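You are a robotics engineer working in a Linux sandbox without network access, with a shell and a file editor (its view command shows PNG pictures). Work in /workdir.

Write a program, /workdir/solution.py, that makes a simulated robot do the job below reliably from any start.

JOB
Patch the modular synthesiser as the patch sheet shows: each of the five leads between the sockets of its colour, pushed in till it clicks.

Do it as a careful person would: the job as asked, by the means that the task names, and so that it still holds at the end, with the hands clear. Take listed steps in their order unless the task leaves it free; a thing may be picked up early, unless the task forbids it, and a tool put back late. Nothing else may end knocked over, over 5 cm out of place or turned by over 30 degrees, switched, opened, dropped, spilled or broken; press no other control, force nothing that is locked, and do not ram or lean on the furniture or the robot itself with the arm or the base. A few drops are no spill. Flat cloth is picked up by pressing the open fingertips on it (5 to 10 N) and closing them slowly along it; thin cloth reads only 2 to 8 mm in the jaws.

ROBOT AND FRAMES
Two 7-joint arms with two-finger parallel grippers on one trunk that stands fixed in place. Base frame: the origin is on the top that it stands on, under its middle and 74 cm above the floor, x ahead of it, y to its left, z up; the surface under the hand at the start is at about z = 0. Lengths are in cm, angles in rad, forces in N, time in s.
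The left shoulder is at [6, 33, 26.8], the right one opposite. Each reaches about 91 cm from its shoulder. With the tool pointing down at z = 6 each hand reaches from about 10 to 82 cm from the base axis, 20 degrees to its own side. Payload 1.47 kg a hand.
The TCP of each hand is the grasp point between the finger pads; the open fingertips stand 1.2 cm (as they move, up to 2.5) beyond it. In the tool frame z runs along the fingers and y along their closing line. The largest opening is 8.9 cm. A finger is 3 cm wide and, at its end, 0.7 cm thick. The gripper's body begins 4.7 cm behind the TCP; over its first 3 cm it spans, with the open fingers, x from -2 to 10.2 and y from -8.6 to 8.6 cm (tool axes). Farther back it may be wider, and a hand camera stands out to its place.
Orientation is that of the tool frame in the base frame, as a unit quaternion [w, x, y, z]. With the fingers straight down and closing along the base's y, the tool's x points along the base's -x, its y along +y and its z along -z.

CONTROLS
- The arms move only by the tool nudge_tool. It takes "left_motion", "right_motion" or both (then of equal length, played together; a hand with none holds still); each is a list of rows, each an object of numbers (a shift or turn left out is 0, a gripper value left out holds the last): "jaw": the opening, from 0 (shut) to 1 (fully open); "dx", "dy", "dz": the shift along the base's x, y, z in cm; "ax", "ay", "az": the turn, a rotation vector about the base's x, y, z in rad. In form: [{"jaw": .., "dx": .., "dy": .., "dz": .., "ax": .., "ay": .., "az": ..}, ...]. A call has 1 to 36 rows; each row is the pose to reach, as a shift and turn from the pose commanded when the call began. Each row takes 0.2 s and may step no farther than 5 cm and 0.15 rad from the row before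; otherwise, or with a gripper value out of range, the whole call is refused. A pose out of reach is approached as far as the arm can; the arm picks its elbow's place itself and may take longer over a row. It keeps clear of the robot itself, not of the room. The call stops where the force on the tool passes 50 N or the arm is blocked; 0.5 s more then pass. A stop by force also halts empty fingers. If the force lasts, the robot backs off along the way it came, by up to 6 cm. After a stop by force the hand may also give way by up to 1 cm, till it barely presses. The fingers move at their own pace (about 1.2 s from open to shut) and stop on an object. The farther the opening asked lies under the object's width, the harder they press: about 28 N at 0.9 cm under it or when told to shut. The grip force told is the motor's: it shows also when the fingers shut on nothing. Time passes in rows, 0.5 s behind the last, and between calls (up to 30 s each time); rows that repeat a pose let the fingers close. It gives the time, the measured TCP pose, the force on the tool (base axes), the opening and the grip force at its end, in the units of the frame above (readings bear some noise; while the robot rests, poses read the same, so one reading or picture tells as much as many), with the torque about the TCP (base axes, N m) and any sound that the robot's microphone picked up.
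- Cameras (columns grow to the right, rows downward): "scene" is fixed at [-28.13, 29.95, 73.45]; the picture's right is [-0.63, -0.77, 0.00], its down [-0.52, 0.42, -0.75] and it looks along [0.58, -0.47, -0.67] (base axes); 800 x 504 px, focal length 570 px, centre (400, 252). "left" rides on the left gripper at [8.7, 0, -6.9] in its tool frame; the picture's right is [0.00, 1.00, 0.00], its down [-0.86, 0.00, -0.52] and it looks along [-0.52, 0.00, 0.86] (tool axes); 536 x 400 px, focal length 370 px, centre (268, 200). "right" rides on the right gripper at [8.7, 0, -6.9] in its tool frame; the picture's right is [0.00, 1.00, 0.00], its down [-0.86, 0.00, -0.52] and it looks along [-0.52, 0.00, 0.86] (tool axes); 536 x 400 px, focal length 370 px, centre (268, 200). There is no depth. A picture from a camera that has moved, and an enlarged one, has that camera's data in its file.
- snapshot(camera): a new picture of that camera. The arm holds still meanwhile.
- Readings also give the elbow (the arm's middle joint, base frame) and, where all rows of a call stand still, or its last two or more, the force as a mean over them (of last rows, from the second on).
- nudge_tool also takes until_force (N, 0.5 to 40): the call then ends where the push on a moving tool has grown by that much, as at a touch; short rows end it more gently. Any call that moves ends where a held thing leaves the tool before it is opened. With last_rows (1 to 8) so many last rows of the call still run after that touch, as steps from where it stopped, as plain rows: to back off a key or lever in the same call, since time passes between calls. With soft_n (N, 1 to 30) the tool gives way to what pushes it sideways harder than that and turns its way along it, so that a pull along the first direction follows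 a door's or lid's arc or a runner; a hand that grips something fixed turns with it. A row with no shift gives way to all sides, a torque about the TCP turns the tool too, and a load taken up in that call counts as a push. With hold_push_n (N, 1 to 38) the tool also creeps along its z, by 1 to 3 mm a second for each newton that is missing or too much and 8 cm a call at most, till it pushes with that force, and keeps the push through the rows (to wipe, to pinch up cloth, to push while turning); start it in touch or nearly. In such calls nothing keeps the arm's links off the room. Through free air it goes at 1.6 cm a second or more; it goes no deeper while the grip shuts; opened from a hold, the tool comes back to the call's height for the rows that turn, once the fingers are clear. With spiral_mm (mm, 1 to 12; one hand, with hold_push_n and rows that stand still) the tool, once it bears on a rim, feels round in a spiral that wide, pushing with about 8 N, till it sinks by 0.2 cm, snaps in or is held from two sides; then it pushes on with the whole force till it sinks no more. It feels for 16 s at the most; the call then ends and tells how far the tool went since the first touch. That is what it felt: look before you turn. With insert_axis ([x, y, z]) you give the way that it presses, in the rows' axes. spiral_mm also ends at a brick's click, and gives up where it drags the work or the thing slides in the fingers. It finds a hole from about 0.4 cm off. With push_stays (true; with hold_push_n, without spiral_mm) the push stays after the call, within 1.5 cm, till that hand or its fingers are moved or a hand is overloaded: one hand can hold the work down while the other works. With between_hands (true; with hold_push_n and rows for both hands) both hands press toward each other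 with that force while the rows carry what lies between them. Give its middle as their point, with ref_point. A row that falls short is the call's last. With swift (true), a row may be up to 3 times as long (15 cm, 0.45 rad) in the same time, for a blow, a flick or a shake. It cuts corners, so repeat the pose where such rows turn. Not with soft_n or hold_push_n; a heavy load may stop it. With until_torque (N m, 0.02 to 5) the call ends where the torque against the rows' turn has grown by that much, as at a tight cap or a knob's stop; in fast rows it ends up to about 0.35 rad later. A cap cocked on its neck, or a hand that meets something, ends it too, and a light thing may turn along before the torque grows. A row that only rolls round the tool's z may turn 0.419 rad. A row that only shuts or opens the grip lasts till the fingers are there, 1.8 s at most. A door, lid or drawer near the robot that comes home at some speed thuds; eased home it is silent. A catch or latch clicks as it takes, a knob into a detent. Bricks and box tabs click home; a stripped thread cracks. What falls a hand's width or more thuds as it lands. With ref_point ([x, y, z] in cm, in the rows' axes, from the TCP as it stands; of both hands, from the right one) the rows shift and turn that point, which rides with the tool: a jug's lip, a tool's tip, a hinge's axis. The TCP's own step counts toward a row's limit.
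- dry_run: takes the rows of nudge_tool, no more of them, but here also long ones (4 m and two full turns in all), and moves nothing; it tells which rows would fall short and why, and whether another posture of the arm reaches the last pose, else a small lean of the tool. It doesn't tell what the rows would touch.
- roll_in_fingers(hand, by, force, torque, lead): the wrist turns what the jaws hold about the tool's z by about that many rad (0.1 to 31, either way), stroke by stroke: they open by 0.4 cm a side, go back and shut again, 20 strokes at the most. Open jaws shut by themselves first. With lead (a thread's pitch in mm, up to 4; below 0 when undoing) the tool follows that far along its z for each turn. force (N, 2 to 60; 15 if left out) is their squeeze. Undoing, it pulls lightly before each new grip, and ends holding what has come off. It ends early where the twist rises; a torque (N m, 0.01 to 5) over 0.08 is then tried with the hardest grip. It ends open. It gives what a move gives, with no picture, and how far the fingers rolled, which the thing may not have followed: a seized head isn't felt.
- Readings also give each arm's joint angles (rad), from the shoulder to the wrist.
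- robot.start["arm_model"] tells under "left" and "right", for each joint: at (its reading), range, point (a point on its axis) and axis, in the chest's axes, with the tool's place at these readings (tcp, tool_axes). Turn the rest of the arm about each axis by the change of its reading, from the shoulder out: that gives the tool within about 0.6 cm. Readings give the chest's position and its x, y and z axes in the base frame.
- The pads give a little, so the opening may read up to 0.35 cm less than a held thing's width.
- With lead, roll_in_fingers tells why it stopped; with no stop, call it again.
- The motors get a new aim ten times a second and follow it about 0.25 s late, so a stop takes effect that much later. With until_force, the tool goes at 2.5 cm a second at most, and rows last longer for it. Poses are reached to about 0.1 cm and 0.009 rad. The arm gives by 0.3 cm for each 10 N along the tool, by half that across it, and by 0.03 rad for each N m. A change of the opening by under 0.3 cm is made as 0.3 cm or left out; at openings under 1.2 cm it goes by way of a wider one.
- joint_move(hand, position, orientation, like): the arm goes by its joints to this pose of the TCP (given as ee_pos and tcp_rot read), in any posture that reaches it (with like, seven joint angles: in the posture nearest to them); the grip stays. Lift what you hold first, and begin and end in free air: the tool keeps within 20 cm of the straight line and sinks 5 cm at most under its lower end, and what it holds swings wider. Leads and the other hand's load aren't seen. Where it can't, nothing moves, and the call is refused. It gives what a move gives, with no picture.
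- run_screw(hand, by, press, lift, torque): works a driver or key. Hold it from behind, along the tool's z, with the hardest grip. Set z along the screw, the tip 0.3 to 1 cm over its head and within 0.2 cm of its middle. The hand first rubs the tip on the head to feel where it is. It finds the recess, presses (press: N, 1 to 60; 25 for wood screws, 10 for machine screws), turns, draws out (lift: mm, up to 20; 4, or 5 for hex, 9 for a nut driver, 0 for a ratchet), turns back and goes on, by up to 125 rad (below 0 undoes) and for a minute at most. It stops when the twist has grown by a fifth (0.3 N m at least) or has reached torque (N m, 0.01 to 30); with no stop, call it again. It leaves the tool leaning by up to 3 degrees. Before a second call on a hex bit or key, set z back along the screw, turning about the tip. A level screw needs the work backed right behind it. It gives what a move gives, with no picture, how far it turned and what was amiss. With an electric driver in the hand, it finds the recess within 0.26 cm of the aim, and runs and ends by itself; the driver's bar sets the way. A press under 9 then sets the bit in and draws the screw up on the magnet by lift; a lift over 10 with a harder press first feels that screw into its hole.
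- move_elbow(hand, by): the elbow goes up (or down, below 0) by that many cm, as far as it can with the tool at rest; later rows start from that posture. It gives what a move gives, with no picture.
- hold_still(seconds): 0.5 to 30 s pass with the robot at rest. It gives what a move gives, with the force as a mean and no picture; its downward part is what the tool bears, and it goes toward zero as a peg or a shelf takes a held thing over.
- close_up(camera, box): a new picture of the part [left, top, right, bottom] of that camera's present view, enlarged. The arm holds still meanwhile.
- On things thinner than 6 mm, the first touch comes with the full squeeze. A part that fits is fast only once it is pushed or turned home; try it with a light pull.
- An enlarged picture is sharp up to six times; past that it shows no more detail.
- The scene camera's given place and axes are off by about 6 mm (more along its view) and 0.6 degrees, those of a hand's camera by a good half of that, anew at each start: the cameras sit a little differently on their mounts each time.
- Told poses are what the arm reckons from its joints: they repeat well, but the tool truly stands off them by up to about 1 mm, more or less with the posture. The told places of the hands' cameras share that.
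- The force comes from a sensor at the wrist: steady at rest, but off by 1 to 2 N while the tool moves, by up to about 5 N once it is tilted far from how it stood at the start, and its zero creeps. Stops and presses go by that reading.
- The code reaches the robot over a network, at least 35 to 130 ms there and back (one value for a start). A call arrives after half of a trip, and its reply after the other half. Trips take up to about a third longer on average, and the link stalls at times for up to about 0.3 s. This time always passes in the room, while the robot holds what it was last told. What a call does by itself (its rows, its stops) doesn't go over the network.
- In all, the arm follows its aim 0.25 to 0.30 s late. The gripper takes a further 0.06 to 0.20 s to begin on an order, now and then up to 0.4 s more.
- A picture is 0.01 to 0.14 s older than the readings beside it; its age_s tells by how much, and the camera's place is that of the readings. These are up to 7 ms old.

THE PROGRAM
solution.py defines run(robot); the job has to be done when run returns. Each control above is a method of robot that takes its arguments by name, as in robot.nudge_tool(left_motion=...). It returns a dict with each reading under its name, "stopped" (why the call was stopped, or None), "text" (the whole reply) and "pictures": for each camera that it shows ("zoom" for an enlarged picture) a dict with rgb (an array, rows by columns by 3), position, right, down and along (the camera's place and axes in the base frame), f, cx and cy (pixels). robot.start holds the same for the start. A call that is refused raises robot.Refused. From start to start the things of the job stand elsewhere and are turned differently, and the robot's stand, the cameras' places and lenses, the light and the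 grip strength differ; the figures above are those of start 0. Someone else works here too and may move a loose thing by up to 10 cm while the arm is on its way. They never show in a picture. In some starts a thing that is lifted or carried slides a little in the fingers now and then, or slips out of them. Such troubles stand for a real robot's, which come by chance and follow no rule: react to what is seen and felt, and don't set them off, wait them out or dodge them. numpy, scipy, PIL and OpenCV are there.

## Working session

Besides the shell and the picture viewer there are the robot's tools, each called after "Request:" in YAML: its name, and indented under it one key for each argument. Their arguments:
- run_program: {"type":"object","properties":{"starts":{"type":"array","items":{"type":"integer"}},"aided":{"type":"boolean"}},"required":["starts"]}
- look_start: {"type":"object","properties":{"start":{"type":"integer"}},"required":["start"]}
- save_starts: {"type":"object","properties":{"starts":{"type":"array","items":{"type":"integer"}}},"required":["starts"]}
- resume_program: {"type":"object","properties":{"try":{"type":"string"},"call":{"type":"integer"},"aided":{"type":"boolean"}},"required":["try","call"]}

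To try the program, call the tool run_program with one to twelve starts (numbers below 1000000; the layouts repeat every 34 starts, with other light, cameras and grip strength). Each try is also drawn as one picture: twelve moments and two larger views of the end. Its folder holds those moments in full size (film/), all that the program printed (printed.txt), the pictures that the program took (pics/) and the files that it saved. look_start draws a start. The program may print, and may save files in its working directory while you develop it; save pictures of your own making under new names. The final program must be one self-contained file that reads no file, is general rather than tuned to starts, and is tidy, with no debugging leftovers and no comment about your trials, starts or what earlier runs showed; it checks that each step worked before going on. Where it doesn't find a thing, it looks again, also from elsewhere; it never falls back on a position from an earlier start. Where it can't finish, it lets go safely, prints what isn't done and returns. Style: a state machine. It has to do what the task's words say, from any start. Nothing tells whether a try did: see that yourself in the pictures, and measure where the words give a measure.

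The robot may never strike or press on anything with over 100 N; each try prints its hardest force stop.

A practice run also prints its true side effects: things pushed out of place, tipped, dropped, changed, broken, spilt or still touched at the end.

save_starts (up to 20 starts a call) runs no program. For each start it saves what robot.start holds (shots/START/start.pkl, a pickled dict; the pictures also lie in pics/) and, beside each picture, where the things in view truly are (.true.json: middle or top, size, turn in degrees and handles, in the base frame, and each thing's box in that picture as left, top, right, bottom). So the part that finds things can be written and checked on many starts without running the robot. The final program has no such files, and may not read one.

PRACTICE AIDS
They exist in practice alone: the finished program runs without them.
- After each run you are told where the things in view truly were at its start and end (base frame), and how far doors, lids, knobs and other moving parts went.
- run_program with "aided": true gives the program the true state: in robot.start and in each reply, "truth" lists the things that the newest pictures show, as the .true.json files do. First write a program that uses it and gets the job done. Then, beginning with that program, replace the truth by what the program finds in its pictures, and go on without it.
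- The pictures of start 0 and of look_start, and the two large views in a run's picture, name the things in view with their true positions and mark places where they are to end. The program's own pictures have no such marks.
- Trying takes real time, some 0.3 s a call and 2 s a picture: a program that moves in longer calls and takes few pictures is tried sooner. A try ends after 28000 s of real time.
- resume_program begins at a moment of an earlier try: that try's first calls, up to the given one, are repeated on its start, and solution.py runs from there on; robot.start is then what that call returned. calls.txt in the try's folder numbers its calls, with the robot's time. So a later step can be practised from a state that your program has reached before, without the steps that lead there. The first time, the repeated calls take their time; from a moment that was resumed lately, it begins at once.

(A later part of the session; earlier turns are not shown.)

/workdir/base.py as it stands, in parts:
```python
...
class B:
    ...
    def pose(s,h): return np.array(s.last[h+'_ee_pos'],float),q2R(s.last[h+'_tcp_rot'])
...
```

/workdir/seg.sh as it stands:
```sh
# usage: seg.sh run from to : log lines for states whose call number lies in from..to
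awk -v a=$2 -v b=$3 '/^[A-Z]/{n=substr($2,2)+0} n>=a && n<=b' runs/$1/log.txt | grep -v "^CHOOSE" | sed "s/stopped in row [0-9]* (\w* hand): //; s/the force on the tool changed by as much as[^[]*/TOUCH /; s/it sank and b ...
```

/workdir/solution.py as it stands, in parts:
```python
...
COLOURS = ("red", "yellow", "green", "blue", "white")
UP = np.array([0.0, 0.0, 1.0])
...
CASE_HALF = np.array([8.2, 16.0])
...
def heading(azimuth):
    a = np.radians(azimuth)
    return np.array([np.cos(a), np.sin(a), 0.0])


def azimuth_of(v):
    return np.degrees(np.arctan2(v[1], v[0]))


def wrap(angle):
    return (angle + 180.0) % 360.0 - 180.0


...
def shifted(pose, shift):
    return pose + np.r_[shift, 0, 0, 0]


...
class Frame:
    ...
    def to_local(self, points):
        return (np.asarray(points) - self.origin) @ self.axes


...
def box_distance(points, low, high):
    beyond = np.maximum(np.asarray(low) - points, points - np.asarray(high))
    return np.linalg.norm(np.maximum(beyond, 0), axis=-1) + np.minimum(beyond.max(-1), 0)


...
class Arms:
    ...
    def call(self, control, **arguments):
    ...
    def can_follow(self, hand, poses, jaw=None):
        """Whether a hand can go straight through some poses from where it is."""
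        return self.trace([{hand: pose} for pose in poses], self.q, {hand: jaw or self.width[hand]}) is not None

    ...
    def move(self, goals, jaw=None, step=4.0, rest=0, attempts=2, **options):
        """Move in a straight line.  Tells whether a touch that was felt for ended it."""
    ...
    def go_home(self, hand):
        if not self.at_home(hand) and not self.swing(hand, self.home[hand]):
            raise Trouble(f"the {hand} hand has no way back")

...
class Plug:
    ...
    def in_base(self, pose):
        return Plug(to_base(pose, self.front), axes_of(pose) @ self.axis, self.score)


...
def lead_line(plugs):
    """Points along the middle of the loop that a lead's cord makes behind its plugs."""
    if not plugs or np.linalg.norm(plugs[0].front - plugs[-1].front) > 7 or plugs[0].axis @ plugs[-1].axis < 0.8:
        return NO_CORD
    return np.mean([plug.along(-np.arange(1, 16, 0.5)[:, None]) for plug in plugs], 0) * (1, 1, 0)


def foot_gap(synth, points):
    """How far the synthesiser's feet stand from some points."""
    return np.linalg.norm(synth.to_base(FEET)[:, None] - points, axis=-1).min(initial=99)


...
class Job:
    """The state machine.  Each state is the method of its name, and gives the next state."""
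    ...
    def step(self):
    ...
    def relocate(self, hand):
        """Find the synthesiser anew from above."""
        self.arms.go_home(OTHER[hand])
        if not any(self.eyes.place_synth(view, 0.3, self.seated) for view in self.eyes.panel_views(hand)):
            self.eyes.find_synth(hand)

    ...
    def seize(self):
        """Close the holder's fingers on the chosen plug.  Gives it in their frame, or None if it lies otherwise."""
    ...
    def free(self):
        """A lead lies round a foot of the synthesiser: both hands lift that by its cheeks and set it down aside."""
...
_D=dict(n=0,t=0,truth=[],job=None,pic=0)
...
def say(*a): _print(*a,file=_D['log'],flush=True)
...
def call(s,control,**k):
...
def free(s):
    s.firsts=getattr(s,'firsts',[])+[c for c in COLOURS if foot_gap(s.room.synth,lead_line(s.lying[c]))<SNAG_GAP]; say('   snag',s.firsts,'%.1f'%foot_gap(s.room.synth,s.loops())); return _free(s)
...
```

View /workdir/tmp/a.png

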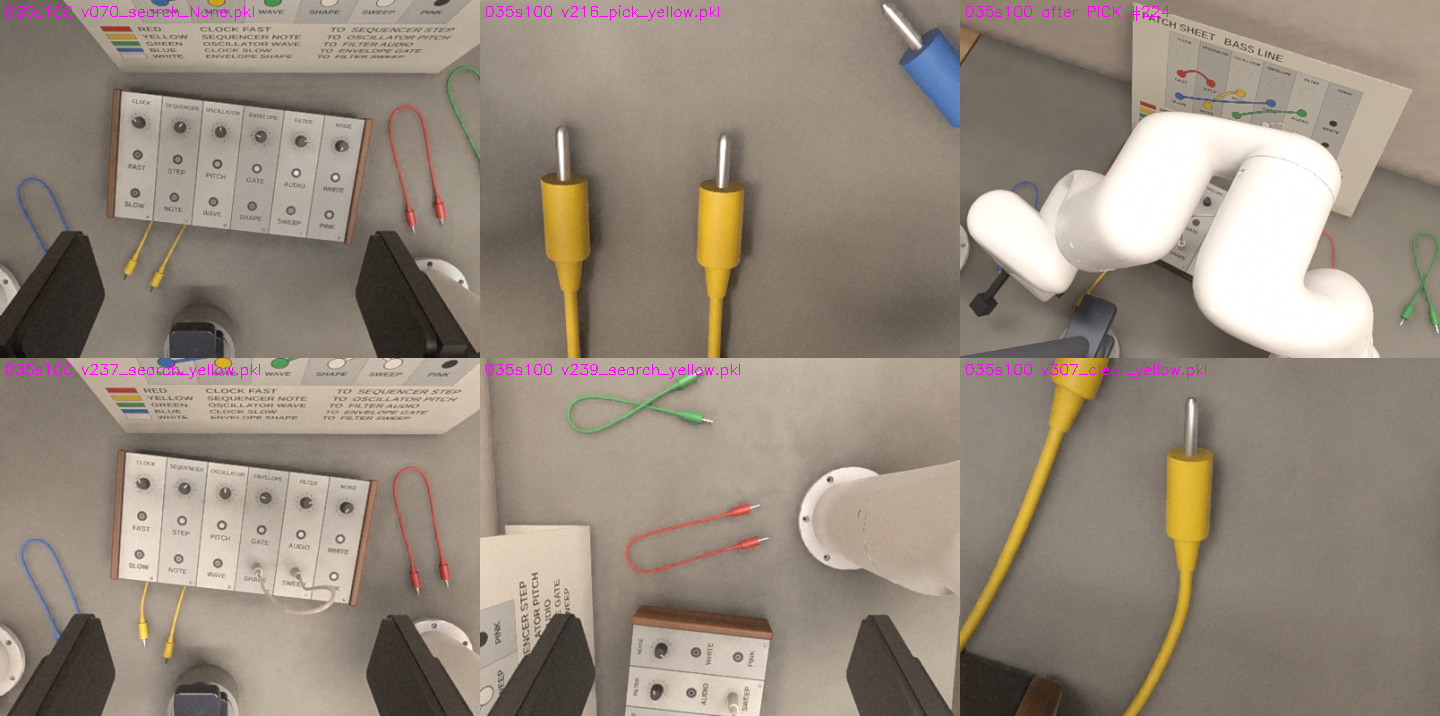

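```bash
cd /workdir && for s in 79 80 92 93 72 70; do echo "== $s"; grep -E "snag|CARRY|^FREE|caught|^PICK|^CLEAR" runs/035_start$s/log.txt | sed "s/{.*//; s/ real=[0-9]*//" | cut -c1-70 | tr '\n' ';' | sed 's/   */ /g' | cut -c1-1300; echo; done; bash seg.sh 035_start79 165 184 170 | head; bash seg.sh 035_start80 330 391 170 | head -24; sed -n 1,200p dev.py | head -120
```

```text
== 79
FREE #51 t=91 None left ; snag ['yellow'] 1.1; CARRY [ 0. -4.2 0. ] ;PICK #81 t=156 white left ['pin', (0, -8)];CLEAR #171 t=303 green right ['barrel', (0, -52)];CLEAR #176 t=315 green right ['barrel', (0, -52)];CLEAR #180 t=321 green right ['barrel', (0, -52)];PICK #184 t=328 yellow right ['pin', (0, 0)];!! PICK: the yellow lead is caught;FREE #234 t=421 yellow right ; snag ['yellow'] 0.1;PICK #235 t=421 yellow right ['pin', (0, 0)];PICK #333 t=593 red right ['pin', (0, 0)];PICK #341 t=606 red right ['pin', (0, 0)];CLEAR #440 t=758 blue left ['barrel', (0, -25)];PICK #455 t=791 blue right ['pin', (0, 0)];CLEAR #553 t=956 green right ['barrel', (0, -52)];CLEAR #561 t=973 green right ['barrel', (-12, -38)];PICK #574 t=1005 green right ['pin', (0, 0)];

== 80
CLEAR #48 t=85 white left ['barrel', (0, -25)];PICK #61 t=116 white left ['pin', (0, 0)];CLEAR #160 t=266 green right ['barrel', (0, -38)];PICK #175 t=300 green right ['pin', (0, 0)];PICK #265 t=450 yellow left ['pin', (0, -8)];PICK #358 t=599 red right ['pin', (16, 0)];!! PICK: the red lead is caught;FREE #390 t=668 red right ; snag ['red'] 0.0;PICK #391 t=668 red right ['pin', (9, 0)];!! PICK: the red lead is caught;CLEAR #424 t=736 red right ['barrel', (0, -25)];CLEAR #438 t=785 blue left ['barrel', (0, -25)];PICK #454 t=820 blue left ['pin', (0, 0)];PICK #605 t=1076 red right ['pin', (0, 0)];PICK #611 t=1096 red right ['pin', (0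, 0)];PICK #728 t=1299 blue right ['pin', (0, 0)];PICK #761 t=1348 blue right ['pin', (0, 0)];

== 92
FREE #41 t=65 None left ; snag ['green'] 1.5; CARRY [0. 4.2 0. ] ;CLEAR #84 t=152 white left ['barrel', (0, -38)];PICK #97 t=185 white left ['pin', (0, 0)];CLEAR #190 t=334 green right ['barrel', (0, 37)];PICK #207 t=372 green right ['pin', (0, 0)];PICK #213 t=381 green right ['pin', (0, 0)];CLEAR #331 t=555 yellow right ['barrel', (0, 0)];PICK #350 t=604 yellow left ['pin', (0, 0)];PICK #359 t=622 yellow left ['pin', (0, 0)];PICK #449 t=770 red right ['pin', (0, 0)];PICK #545 t=921 blue right ['pin', (0, 0)];

== 93
FREE #46 t=82 None left ; snag ['green'] 2.6; CARRY [0. 2.6 0. ] ;PICK #86 t=165 white left ['pin', (0, 0)];CLEAR #177 t=311 green right ['barrel', (0, -38)];PICK #195 t=379 green right ['pin', (0, 0)];PICK #336 t=583 yellow left ['pin', (9, 0)];PICK #343 t=595 yellow left ['pin', (9, 0)];CLEAR #347 t=599 yellow left ['barrel', (0, 0)];CLEAR #360 t=623 red right ['barrel', (0, -25)];PICK #375 t=661 red right ['pin', (0, 0)];CLEAR #465 t=803 blue left ['barrel', (0, -25)];PICK #478 t=834 blue left ['pin', (0, -8)];PICK #572 t=980 yellow left ['pin', (0, 0)];

== 72
FREE #45 t=86 None left ; snag ['red'] 0.6; CARRY [0. 4.2 0. ] ;FREE #83 t=171 None left ; snag ['red', 'red'] 3.3; CARRY [ 2.3 -0.59 0. ] ;CLEAR #123 t=259 white left ['barrel', (0, -25)];PICK #137 t=292 white left ['pin', (0, 0)];CLEAR #231 t=443 green right ['barrel', (0, -38)];PICK #245 t=481 green right ['pin', (0, 0)];PICK #250 t=486 green right ['pin', (0, -8)];CLEAR #342 t=638 yellow left ['barrel', (0, -38)];PICK #357 t=679 yellow right ['pin', (0, 0)];PICK #455 t=851 red right ['pin', (0, 0)];PICK #464 t=866 red right ['pin', (0, 0)];CLEAR #468 t=870 red right ['barrel', (180, 0)];FREE #473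 t=881 red right ; snag ['red', 'red', 'red'] 3.4; CARRY [-1.82 -7.91 0. ] ;CLEAR #504 t=944 blue left ['barrel', (0, -25)];PICK #517 t=971 blue left ['pin', (0, -8)];CLEAR #609 t=1121 red right ['barrel', (0, 25)];!! PUT_BACK: the red lead is caught;CLEAR #744 t=1309 red right ['barrel', (180, 0)];!! CLEAR: the red lead is caught;PICK #783 t=1377 red right ['pin', (16, 0)];CLEAR #791 t=1390 red right ['barrel', (192, 0)];!! PUT_BACK: the red lead is caught;

== 70
FREE #44 t=78 None left ; snag ['red'] 0.1; CARRY [0. 4.2 0. ] ;CLEAR #86 t=161 white left ['barrel', (0, -38)];PICK #103 t=231 white left ['pin', (0, 0)];PICK #107 t=236 white left ['pin', (0, 0)];CLEAR #223 t=406 green right ['barrel', (0, -25)];PICK #238 t=438 green right ['pin', (0, 0)];PICK #242 t=443 green right ['pin', (0, 0)];CLEAR #339 t=591 yellow left ['barrel', (0, -38)];FREE #366 t=633 yellow left ; snag ['red', 'red'] 2.8;FREE #389 t=663 yellow left ; snag ['red', 'red', 'red'] 2.8;CLEAR #412 t=693 yellow left ['barrel', (0, -38)];CLEAR #425 t=727 yellow left ['barrel', (0, 0)];CLEAR #438 t=749 red right ['barrel', (0, -25)];PICK #454 t=789 red right ['pin', (0, 0)];CLEAR #460 t=795 red right ['barrel', (0, -25)];CLEAR #464 t=800 blue left ['barrel', (0, -25)];CLEAR #471 t=821 blue left ['barrel', (-12, -25)];CLEAR #475 t=834 blue left ['pin', (-9, -25)];PICK #488 t=875 yellow left ['pin', (0, 0)];CLEAR #576 t=1016 red right ['barrel', (0, -25)];PICK #592 t=1051 red right ['pin', (0, 0)];CLEAR #598 t=1057 red right ['barrel', (0, -25)];PICK #611 t=1093 blue right ['pin', (0, 0)];CLEAR #620 t=1113 blue left ['pin', (0, -25)];CLEAR #655 t=1179 blue left ['pin', (0, -25)];PICK #672 t=1262 red right ['pin', (0, 0)];PICK #807 t=1472 blue right ['pin', (0, 0)];

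CLEAR #171 t=303 green right ['barrel', (0, -52)]
   #175 refine_lying 1.13 [  6.68 -44.44   0.59] [-0.98  0.19 -0.01] err [-0.03 -0.01 -0.  ] tilt 90/90
CLEAR #176 t=315 green right ['barrel', (0, -52)]
   #179 refine_lying 1.11 [  6.68 -44.44   0.59] [-0.98  0.19 -0.01] err [-0.03 -0.01 -0.01] tilt 90/90
CLEAR #180 t=321 green right ['barrel', (0, -52)]
   #183 refine_lying 1.10 [  6.68 -44.43   0.59] [-0.98  0.19 -0.01] err [-0.04 -0.   -0.01] tilt 90/90
PICK #184 t=328 yellow right ['pin', (0, 0)]
   #190 refine_lying 1.02 [10.63 10.96  0.54] [-0.92  0.39 -0.05] err [-0.04  0.01 -0.02] tilt 87/90
   #196 TOUCH 'right', [12.77, 11.54, 17.44], [2.3, -1.5, -3.7], 0.36)] 
!! PICK: the yellow lead is caught
INSERT_SECOND #334 t=567 yellow left 
   #339 TOUCH 'right', [20.7, 19.94, 9.09], [0.0, 0.2, 1.1], 1.25)] d0.04
   #341 held_plug 0.96 [ 0.18 -0.02  2.94] [0.26 0.   0.97] err [ 0.04 -0.1   0.04] tilt 0/0
   #348  ['heard: snap'] [('right', [22.04, 19.6, 7.7], [-1.4, -0.6, 10.3], 1.19)] d1.40
   PRESS az54 0.85[-2 -4 10|10 -6] 0.92[-2 -3 12|10 -5] 0.96[-1 -2 13|9 -4] 1.02[-2 -4 15|9 -7] 1.40[-2 -1 10|9 -16]! 1.40[-2 -2 12|12 -16] 1.40[-1 -3 15|10 -13] 1.40[-1 
   #355 standing 0.97 [21.7  19.12  4.8 ] [-0. -0. -1.] err [-0.    0.02 -0.  ] tilt 0/1
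PICK #358 t=599 red right ['pin', (16, 0)]
   #363 refine_lying 0.92 [ 8.48 -7.15  0.57] [-0.89 -0.46 -0.02] err [-0.02  0.06 -0.01] tilt 89/90
   #368 TOUCH 'right', [7.14, -8.33, 7.34], [2.6, 2.1, -1.8], 0.35)] 
!! PICK: the red lead is caught
RECOVER #370 t=638 red right 
SEARCH #377 t=650 red right 
   [24.72 11.01  0.  ] -9.93957403333663 set() {'red': [([10.0, -11.0],), ([8.0, -7.0],)], 'yellow': [], 'green': [], 'blue': [([22.0, 40.0],), ([20.0, 37.0],)], 'white':
FREE #390 t=668 red right 
   snag ['red'] 0.0
PICK #391 t=668 red right ['pin', (9, 0)]
   #397 refine_lying 0.86 [ 8.15 -7.02  0.55] [-0.78 -0.63 -0.04] err [ 0.05  0.04 -0.22] tilt 88/97
   #402 TOUCH 'right', [6.99, -8.26, 6.66], [3.0, 2.0, -1.5], 0.32)] 
!! PICK: the red lead is caught

# ---- development wrapper
import pickle,time,traceback,os,re
np.set_printoptions(precision=2,suppress=True,linewidth=170)
import sys,types
_m=sys.modules['solmod']=types.ModuleType('solmod')
for _k,_v in list(globals().items()):
    if isinstance(_v,type) and _v.__module__==Job.__module__ and _k!='Job' or _k=='Job': setattr(_m,_k,_v)
for _k,_v in list(vars(_m).items()):
    if isinstance(_v,type): _v.__module__='solmod'
RESUME=None
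SCENES=True
STOP_AFTER=None
LIMIT=2400
MAXTROUBLE=5
_D=dict(n=0,t=0,truth=[],job=None,pic=0)
_print=print
def say(*a): _print(*a,file=_D['log'],flush=True)
def print(*a): say('!!',*a)
_call=Arms.call
def call(s,control,**k):
    _D['n']+=1
    if time.time()-_D['t0']>LIMIT or _D['n']>900: raise SystemError('watchdog')
    try: r=_call(s,control,**k)
    except Trouble as e: say('   #%d'%_D['n'],e,{a:np.round(b,2).tolist() for a,b in k.items() if a=='like'},{h:s.q[h].round(2).tolist() for h in HANDS}); raise
    _D['t']=r.get('time',_D['t'])
    if r.get('pictures') and 'truth' in r: _D['truth']=r['truth']
    heard=re.findall(r'heard: .*',r['text'])
    if r.get('stopped') or heard or 'hold_push_n' in k:
        h=[h for h in HANDS if h+'_motion' in k]
        say('   #%d'%_D['n'],(r.get('stopped') or '')[:75],heard,[(x,s.pose[x][:3].round(2).tolist(),s.force[x].tolist(),s.width[x]) for x in h],'d%.2f'%_D['job'].depth() if _D['job'].held and _D['job'].state.name[0]=='I' else '')
    if _D.get('trace') and control=='nudge_tool': _D['trace'](r,k)
    _D['last']=r
    return r
Arms.call=call
_look=Eyes.look
def look(s,hand,*a,**k):
    v=_look(s,hand,*a,**k); j=_D['job']; r=_D['last']
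    pickle.dump(dict(pictures=r['pictures'],hand=hand,pose=dict(s.arms.pose),width=dict(s.arms.width),mount=s.mounts[hand],cast=s.casts[hand],truth=r.get('truth'),colour=j.colour,state=j.state.name,synth=s.room.synth and (*s.room.synth.origin[:2],s.room.synth.yaw)),open('v%03d_%s_%s.pkl'%(_D['n'],j.state.name.lower(),j.colour),'wb'))
    return v
Eyes.look=look
def versus(what,colour,p,pose=None):
    if p is None: return say('  ',what,'none')
    T=[t for t in _D['truth'] if t['name']==colour+' mini plug']; q=p if pose is None else p.in_base(pose); txt=''
    if T:
        t=min(T,key=lambda t:np.linalg.norm(t['centre']-q.along(-.9))); e=q.along(-.9)-t['centre']
        txt='err %s tilt %.0f/%d'%(e if pose is None else e@axes_of(pose),np.degrees(np.arccos(-q.axis[2])),t['tilt'])
    say('   #%d %s %.2f'%(_D['n'],what,p.score),p.front,p.axis,txt)
def spy(name,tool=False):
    f=getattr(Eyes,name)
    def g(s,hand,colour,*a,**k):
        r=f(s,hand,colour,*a,**k); versus(name,colour,r[0] if isinstance(r,tuple) else r,s.arms.pose[hand] if tool else None); return r
    setattr(Eyes,name,g)
spy('refine_lying'); _sp=Eyes.standing_plug
def sp(s,hand,colour,mouth):
    r=_sp(s,hand,colour,mouth); versus('standing',colour,r); return r
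Eyes.standing_plug=sp
spy('plug_in_air'); spy('held_plug',True)
_press=Arms.press; _carry=Arms.carry
def press(s,hand,zero,force,travel):
    j=_D['job']; out=[]; m0=np.array(_D['last'][hand+'_moment'])
    def tr(r,k):
        F=s.force[hand]-zero; mouth=j.held.in_base(s.pose[hand]).front; mouth[2]=PANEL_Z-.4
        M=np.array(r[hand+'_moment'])-m0+np.cross(s.pose[hand][:3]-mouth,F)/100
        out.append('%.2f[%.0f %.0f %.0f|%.0f %.0f]%s'%(j.depth(),*F,*(100*M[:2]),'!' if 'snap' in r['text'] else ''))
    _D['trace']=tr
    try: _press(s,hand,zero,force,travel)
    finally: _D['trace']=None; say('   PRESS az%.0f'%wrap(s.pose[hand][3]),' '.join(out))
def carry(s,shift):
    z=dict(s.force); say('   CARRY',shift,{h:s.pose[h].round(1) for h in HANDS})
    _D['trace']=lambda r,k:say('     ',*[(s.pose[h][:3],s.force[h]-z[h]) for h in HANDS])
    try: _carry(s,shift)
    finally: _D['trace']=None
Arms.press=press; Arms.carry=carry
LEADS=None
_missing=Job.missing; _free=Job.free; _choose=Job.choose
def free(s):
    s.firsts=getattr(s,'firsts',[])+[c for c in COLOURS if foot_gap(s.room.synth,lead_line(s.lying[c]))<SNAG_GAP]; say('   snag',s.firsts,'%.1f'%foot_gap(s.room.synth,s.loops())); return _free(s)
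def missing(s):
    m=_missing(s); return sorted(m,key=lambda c:c not in getattr(s,'firsts',[])) if LEADS else m
def choose(s): return State.DONE if LEADS and len(s.seated)>=2*LEADS else _choose(s)
Job.free=free; Job.missing=missing; Job.choose=choose
def run(robot):
    _D['log']=open('log.txt','w'); t0=_D['t0']=time.time()
    try:
        if RESUME:
            j,_D['n']=pickle.load(open(RESUME,'rb')); j.arms.robot=robot; j.arms._read(robot.start)
        else: j=Job(robot)
        _D['job']=j; steps=0; tr0=j.troubles
        while j.state is not State.DONE and steps!=STOP_AFTER and j.troubles-tr0<=MAXTROUBLE:
            j.arms.robot=None; pickle.dump((j,_D['n']),open('job%03d.pk'%_D['n'],'wb')); j.arms.robot=robot
            was=j.state; say('%s #%d t=%.0f real=%.0f'%(was.name,_D['n'],_D['t'],time.time()-t0),j.colour,j.holder,j.target[1:3] if was in(State.PICK,State.CLEAR) else '')
            j.step(); steps+=1
            if was in(State.SURVEY,State.SEARCH) and j.room.synth: say('  ',j.room.synth.origin,j.room.synth.yaw,j.piles,{c:[(p.front[:2].round().tolist(),*p.neighbours) for p in l] for c,l in j.lying.items()})
            if SCENES and was not in(State.CHOOSE,State.SURVEY): j.arms.call('snapshot',camera='scene')
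        say('END',len(j.seated),j.seated,_D['t'],time.time()-t0); _print('END',len(j.seated),'troubles',j.troubles)
    except Exception: say(traceback.format_exc()[-900:]); _print('EXC')
```

```bash
cd /workdir && wc -l x*.py e*.py | tr '\n' ' '; cat x3.py | head -50; grep -n "FEET\|CHEEK\|CASE_HALF" src/a_geom.py; ls runs | sed 's/_start.*//' | uniq -c | tr '\n' ' '; cat mk.sh
```

```text
   25 x1.py    21 x2.py    14 x3.py    24 x4.py   125 e.py    16 e1.py    26 e2.py    27 e3.py    19 e4.py    25 e5.py    35 e6.py    18 e7.py    29 e8.py    39 e9.py   129 e_1.py    17 e_2.py     8 ed.py   597 total def run(robot):
    _D['log']=open('log.txt','w'); _D['t0']=time.time(); print=_print
    j,_=pickle.load(open('/workdir/runs/028_start61/job311.pk','rb')); a=j.arms; q=a.q['right']; h='right'; P=j.plan.second(h,j.ends,j.held,j.seated,a.q); a.robot=robot; a._read(robot.start); _D['job']=j
    a.move({h: shifted(a.pose[h], (-8 * (a.pose[h][0] > 25), 0, 7)) for h in HANDS})
    for h in HANDS: a.go_home(h)
    a.grip('left',2); a.grip(h,1.2)
    st=lambda r:print(a.pose[h].round(2),a.q[h],a.force[h],r,'gap %.1f'%a.gap(a.q,True),[l[:300] for l in _D['last']['text'].split('\n') if not re.match('time|left_|right_|chest',l)])
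    a.swing(h,q)
    spot=j.room.synth.to_base(SOCKETS[j.ends[1]]-(1.4,0),PANEL_Z); G=upright(j.held,spot+2.6*UP,P[0][3])
    for p in P[:2]+[G,G,shifted(G,-1*UP)]:
        try: r=a.call('dry_run',right_motion=a.rows(h,[p])); print('DRY',r['text'][:300])
        except Exception as e: print(e)
        a.move({h:p},step=1.5,attempts=0); st(p)
    a.call('snapshot',camera='scene')
40:CASE_HALF = np.array([8.2, 16.0])
44:CHEEK_Y, CHEEK_THICKNESS = 15.5, 1.0  # the boards at its ends stand a little proud of the panel
45:FEET = np.array([(x, y) for x in (-6.3, 6.3) for y in (-13.7, 13.7)])
      1 002       1 004       1 005       1 006       1 007       1 008      12 009       1 010       1 011       1 012       8 013       1 014       1 015       1 016       1 017       4 018       6 019       1 020       1 021       6 022       1 023       1 024      12 025      12 026      12 027      12 028       1 029       1 030       1 031       1 032       1 033       1 034      12 035 # usage: mk.sh [python line ...]  -> dev build
cat src/[a-z]_*.py dev.py > solution.py
for l in "$@"; do echo "$l" >> solution.py; done
python -c "import ast;ast.parse(open('solution.py').read())"
```

```bash
cd /workdir && cat src/a_geom.py | sed -n 1,229p | grep -v '^\s*$' | cut -c1-140
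```

```text
"""Patch the modular synthesiser as its patch sheet shows.
A plug lies flat but has to go in upright, so both hands work on each lead.
The holder picks one plug up by its pin and lifts it till the other one hangs
free.  The inserter takes the hanging plug and pushes it home, then takes the
held plug over and pushes that one home too.
Lengths are in cm, forces in N and angles in degrees (joint angles in rad).
A pose is [x, y, z, azimuth of the hand's camera, tilt, roll].
"""
import contextlib
import copy
import enum
import itertools
import re
import cv2
import numpy as np
from scipy import ndimage
from scipy.optimize import least_squares
from scipy.spatial.transform import Rotation
HANDS = ("left", "right")
OTHER = {"left": "right", "right": "left"}
SIDE = {"left": 1, "right": -1}
COLOURS = ("red", "yellow", "green", "blue", "white")
UP = np.array([0.0, 0.0, 1.0])
# The gripper.
OPENING = 8.89
FINGER_REACH = 2.54
FINGER_HALF = 1.5
# A plug, measured along its axis from the front face of its barrel.
PIN_LENGTH, PIN_RADIUS = 1.4, 0.175
BARREL_LENGTH, BARREL_RADIUS = 2.2, 0.6
GUARD_LENGTH, CORD_RADIUS = 1.0, 0.2
# The synthesiser, in its own frame (x to the rear, y to the left).
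CASE_HALF = np.array([8.2, 16.0])
PANEL_Z, KNOB_Z = 4.8, 6.4
SOCKETS = np.array([(x, 12.5 - 5 * c) for x in (0.48, -4.42) for c in range(6)])
KNOBS = np.array([(4.4, 12.5 - 5 * c) for c in range(6)])
CHEEK_Y, CHEEK_THICKNESS = 15.5, 1.0  # the boards at its ends stand a little proud of the panel
FEET = np.array([(x, y) for x in (-6.3, 6.3) for y in (-13.7, 13.7)])
class Trouble(Exception):
    """A step did not work out."""
# ----------------------------------------------------------------- geometry
def unit(v):
    return np.asarray(v, float) / np.linalg.norm(v)
def heading(azimuth):
    a = np.radians(azimuth)
    return np.array([np.cos(a), np.sin(a), 0.0])
def azimuth_of(v):
    return np.degrees(np.arctan2(v[1], v[0]))
def wrap(angle):
    return (angle + 180.0) % 360.0 - 180.0
def turn(rotvec):
    return cv2.Rodrigues(np.asarray(rotvec, float))[0]
def rotvec_of(matrix):
    return cv2.Rodrigues(np.ascontiguousarray(matrix))[0].ravel()
def axes_of(pose):
    """The tool's axes.  At no tilt it points down; tilt > 0 lowers the camera."""
    azimuth, tilt, roll = np.radians(pose[3:])
    return (turn([0, 0, azimuth - np.pi]) @ turn([0, -tilt, 0]) @ turn([roll, 0, 0])
            * [-1, 1, -1])
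def angles_of(axes, near=0.0):
    yaw, pitch, roll = Rotation.from_matrix(axes * [-1, 1, -1]).as_euler("ZYX", degrees=True)
    return np.array([near + wrap(yaw + 180 - near), -pitch, roll])
def pose_at(point, azimuth, tilt=0.0, roll=0.0, ref=(0, 0, 0)):
    """The pose that puts the tool's point `ref` at `point`."""
    pose = np.r_[point, azimuth, tilt, roll].astype(float)
    pose[:3] -= axes_of(pose) @ ref
    return pose
def shifted(pose, shift):
    return pose + np.r_[shift, 0, 0, 0]
def to_base(pose, local):
    return pose[:3] + np.asarray(local) @ axes_of(pose).T
def to_tool(pose, point):
    return (np.asarray(point) - pose[:3]) @ axes_of(pose)
class Frame:
    """The place and turn of a thing that stands on the table."""
    def __init__(self, x, y, yaw):
        self.origin, self.yaw = np.array([x, y, 0.0]), yaw
        self.axes = turn([0, 0, np.radians(yaw)])
    def to_base(self, xy, z=0.0):
        return self.origin + np.asarray(xy) @ self.axes[:, :2].T + z * UP
    def to_local(self, points):
        return (np.asarray(points) - self.origin) @ self.axes
# --------------------------------------------------------------- kinematics
# Balls that cover an arm when it stands straight up: the number of joints
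# that carry the ball, its place from the shoulder, and its radius.
ARM_BALLS = np.array([
    (0, 0, 0, -24, 5.2), (0, 0, 0, -19, 5.0), (0, 0, 0, -14, 5.0), (0, 0, 0, -9, 5.2),
    (1, 0, -2, -2, 6.2), (2, 0, 6.5, 0, 5.8), (2, 0, 6, 7, 5.8), (2, 0, 2, 11, 6.0),
    (2, 0, 0, 17, 5.5), (3, 1, 0, 23, 6.0),
    (3, 5.2, 4, 29.3, 5.5), (3, 5.2, -4, 29.3, 5.5), (4, 1, 0, 35, 6.5), (4, -2.5, 0, 42, 5.2),
    (5, -2.5, 0, 49, 4.8), (5, -2.5, 0, 56, 5.8),
    (5, -2.5, 2.5, 63.6, 4.8), (5, -2.5, -2.5, 63.6, 4.8),
    (6, -10.1, 0, 64, 5.0), (6, -10.1, 0, 69.5, 4.6)])
# Balls that cover the hand: place in the tool frame, radius, share of the opening.
HAND_BALLS = np.array([
    (0, 0, -14, 4.3, 0), (0, 0, -10, 4.0, 0), (0, 2.6, -7, 2.4, 0), (0, -2.6, -7, 2.4, 0),
    (-3.8, 0, -10.2, 2.2, 0), (6.2, 0, -10.2, 1.4, 0), (9.0, 0, -7.3, 2.3, 0),
    (0, 3.4, -4, 1.6, 0.36), (0, -3.4, -4, 1.6, -0.36),
    (0, 0.9, -1.2, 1.6, 0.5), (0, -0.9, -1.2, 1.6, -0.5),
    (0.8, 0.3, 1.6, 0.75, 0.5), (0.8, -0.3, 1.6, 0.75, -0.5),
    (-0.8, 0.3, 1.6, 0.75, 0.5), (-0.8, -0.3, 1.6, 0.75, -0.5)])
RADII = np.r_[ARM_BALLS[:, 4], HAND_BALLS[:, 3]]
ARM = slice(0, len(ARM_BALLS))
TRUNK = slice(0, 10)
MOVING = slice(10, None)
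FOREHAND = slice(len(ARM_BALLS) - 4, None)
FINGERS = slice(len(RADII) - 6, None)
def hand_balls(pose, opening):
    return to_base(pose, HAND_BALLS[:, :3] + np.outer(HAND_BALLS[:, 4], [0, opening, 0]))
class Chain:
    """The kinematics of one arm, solved the way its controller does."""
    def __init__(self, model, chest):
        self.low, self.high = np.array(model["range"]).T
        self.low[3], self.high[3] = 0.55, 3.04  # the elbow is neither stretched nor fully folded
        self._set(np.array(model["point"]) + chest, np.array(model["axis"]),
                  np.array(model["tcp"]) + chest, np.array(model["tool_axes"]).T)
        tcp, axes, points, joint_axes, _, _ = self.forward(-np.array(model["at"]))
        self._set(points, joint_axes, tcp, axes)
        self.shoulder = points[0]
    def _set(self, points, joint_axes, tcp, axes):
        self.points, self.tcp, self.axes = points, tcp, axes
        self.joint_axes = joint_axes / np.linalg.norm(joint_axes, axis=1)[:, None]
        self.cross = np.array([np.cross(np.eye(3), a) for a in self.joint_axes])
        self.cross2 = self.cross @ self.cross
    def forward(self, q):
        steps = (np.eye(3) + np.sin(q)[:, None, None] * self.cross
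                 + (1 - np.cos(q))[:, None, None] * self.cross2)
        turns, shifts = np.empty((8, 3, 3)), np.zeros((8, 3))
        turns[0] = np.eye(3)
        points = np.empty((7, 3))
        for i in range(7):
            points[i] = turns[i] @ self.points[i] + shifts[i]
            turns[i + 1] = turns[i] @ steps[i]
            shifts[i + 1] = points[i] - turns[i + 1] @ self.points[i]
        joint_axes = np.einsum("nij,nj->ni", turns[:7], self.joint_axes)
        return (turns[7] @ self.tcp + shifts[7], turns[7] @ self.axes,
                points, joint_axes, turns, shifts)
    def solve(self, pose, q, free=np.ones(7), rounds=25):
        """The joint angles near q that reach the pose, or None.  Limits are not heeded."""
        goal = axes_of(pose)
        for _ in range(rounds):
            tcp, axes, points, a, _, _ = self.forward(q)
            error = np.r_[(pose[:3] - tcp) / 30, rotvec_of(goal @ axes.T)]
            if np.abs(error).max() < 2e-3:
                return q
            lever = (tcp - points) / 30
            jacobian = free * np.vstack([(a[:, [1, 2, 0]] * lever[:, [2, 0, 1]]
                                          - a[:, [2, 0, 1]] * lever[:, [1, 2, 0]]).T, a.T])
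            step = jacobian.T @ np.linalg.solve(jacobian @ jacobian.T + 1e-4 * np.eye(6), error)
            q = q + step * min(1, 0.5 / np.abs(step).max())
        return None
    def posture(self, pose, swivel):
        """The posture for a pose with the elbow up and the third joint at `swivel`, or None."""
        wrist = to_base(pose, (0, 0, -22)) - self.shoulder
        stretch = np.clip(np.linalg.norm(wrist) / 66, 0.15, 0.95)
        bend = np.pi - 2 * np.arcsin(stretch)
        lean = np.arctan2(np.hypot(*wrist[:2]), wrist[2]) - bend / 2
        outward = np.arctan2(wrist[1], wrist[0]) * self.joint_axes[0, 2]
        q = np.array([outward - swivel, lean, swivel, bend, 0, np.pi - lean - bend, 0])
        _, axes, _, joint_axes, _, _ = self.forward(q)
        along, x, goal = joint_axes[6], axes[:, 0], axes_of(pose)[:, 0]
        q[6] = np.arctan2(np.cross(x, goal) @ along, x @ goal)
        q = self.solve(pose, q, np.arange(7) != 2)
        if q is None:
            return None
        q[::2] = (q[::2] + np.pi) % (2 * np.pi) - np.pi
        return q if self.slack(q) > 0.1 else None
    def slack(self, q):
        """How far the nearest joint is from its limit."""
        return min((q - self.low).min(), (self.high - q).min())
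    def balls(self, q, opening):
        tcp, axes, _, _, turns, shifts = self.forward(q)
        link = ARM_BALLS[:, 0].astype(int)
        arm = np.einsum("nij,nj->ni", turns[link], ARM_BALLS[:, 1:4] + self.shoulder) + shifts[link]
        hand = HAND_BALLS[:, :3] + np.outer(HAND_BALLS[:, 4], [0, opening, 0])
        return np.vstack([arm, tcp + hand @ axes.T])
```

```bash
cd /workdir && cat > x5.py <<'EOF'
def run(robot):
    _D['log']=open('log.txt','w'); _D['t0']=time.time()
    try: exp(robot)
    except Exception: say(traceback.format_exc()[-700:])
def exp(robot):
    j=_D['job']=Job(robot); a=j.arms; j.step(); S=lambda:j.room.synth
    under=lambda c:box_distance(S().to_local(lead_line(j.lying[c]))*(1,1,0),np.r_[-CASE_HALF,-9],np.r_[CASE_HALF,9]).min(initial=9)
    c=min(COLOURS,key=under); line=lead_line(j.lying[c]); gap=foot_gap(S(),line); say('lead',c,'under %.1f gap %.1f'%(under(c),gap),[(S().to_local(p.front)[:2],round(wrap(azimuth_of(p.axis)-S().yaw))) for p in j.lying[c]])
    if gap<4.3:
        keep=list(j.lying[c]); j.free(); j.relocate('right'); a.go_home('right'); j.lying[c]=keep; say('after: under %.1f gap %.1f'%(under(c),foot_gap(S(),line)))
    j.lifts=0; j.tries={k:0 if k==c else 99 for k in COLOURS}
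    for _ in range(5):
        st=_choose(j); say(st,j.holder,j.target[1:3]); held=j.seize()
        if held is not None: break
    h=j.holder; down=a.pose[h].copy(); z=a.force[h].copy(); axis=held.in_base(down).axis*(1,1,0)
    def pull(goal,limit,step=1.5):
        p=a.pose[h].copy(); n=int(np.ceil(np.linalg.norm(goal[:3]-p[:3])/step)); out=[]
        for i in range(1,n+1):
            f=np.linalg.norm(a.force[h]-z)
            a.move({h:p+(goal-p)*i/n},step=.5,attempts=0,until_force=max(2,limit-f+1)); F=a.force[h]-z; stop=_D['last']['stopped']
            out.append('%.0f:%.1f%s'%(np.linalg.norm(a.pose[h][:3]-p[:3]),np.linalg.norm(F),'!' if stop else ''))
            if stop or np.linalg.norm(F)>limit: say('  ',' '.join(out),F,a.width[h]); a.call('snapshot',camera='scene'); return False
        say('  ',' '.join(out),a.width[h]); return True
    up=next(shifted(down,u*UP) for u in(27,22,16,10,5) if a.can_follow(h,[shifted(down,u*UP)]))
    say('UP',up[2]); 
    if not pull(up,10):
        a.move({h:shifted(down,1.0*UP)},step=1.5)
        best=max(((d*np.cos(np.radians(o/2)),d,o) for o in range(-90,91,15) for d in(4,8,12,16) if a.can_follow(h,[shifted(down,1.0*UP+d*heading(azimuth_of(axis)+o))])),default=None); say('ALONG',best)
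        if best:
            g=shifted(down,1.0*UP+best[1]*heading(azimuth_of(axis)+best[2]))
            if pull(g,7,1.0):
                up=next(shifted(g,u*UP) for u in(27,22,16,10,5,1) if a.can_follow(h,[shifted(g,u*UP)])); say('UP',up[2]); pull(up,10)
    a.call('snapshot',camera='scene'); a.call('snapshot',camera=h)
EOF
bash mk.sh "LIMIT=520" && cat x5.py >> solution.py && python -c "import ast;ast.parse(open('solution.py').read())"
```

```text
(no output)
```

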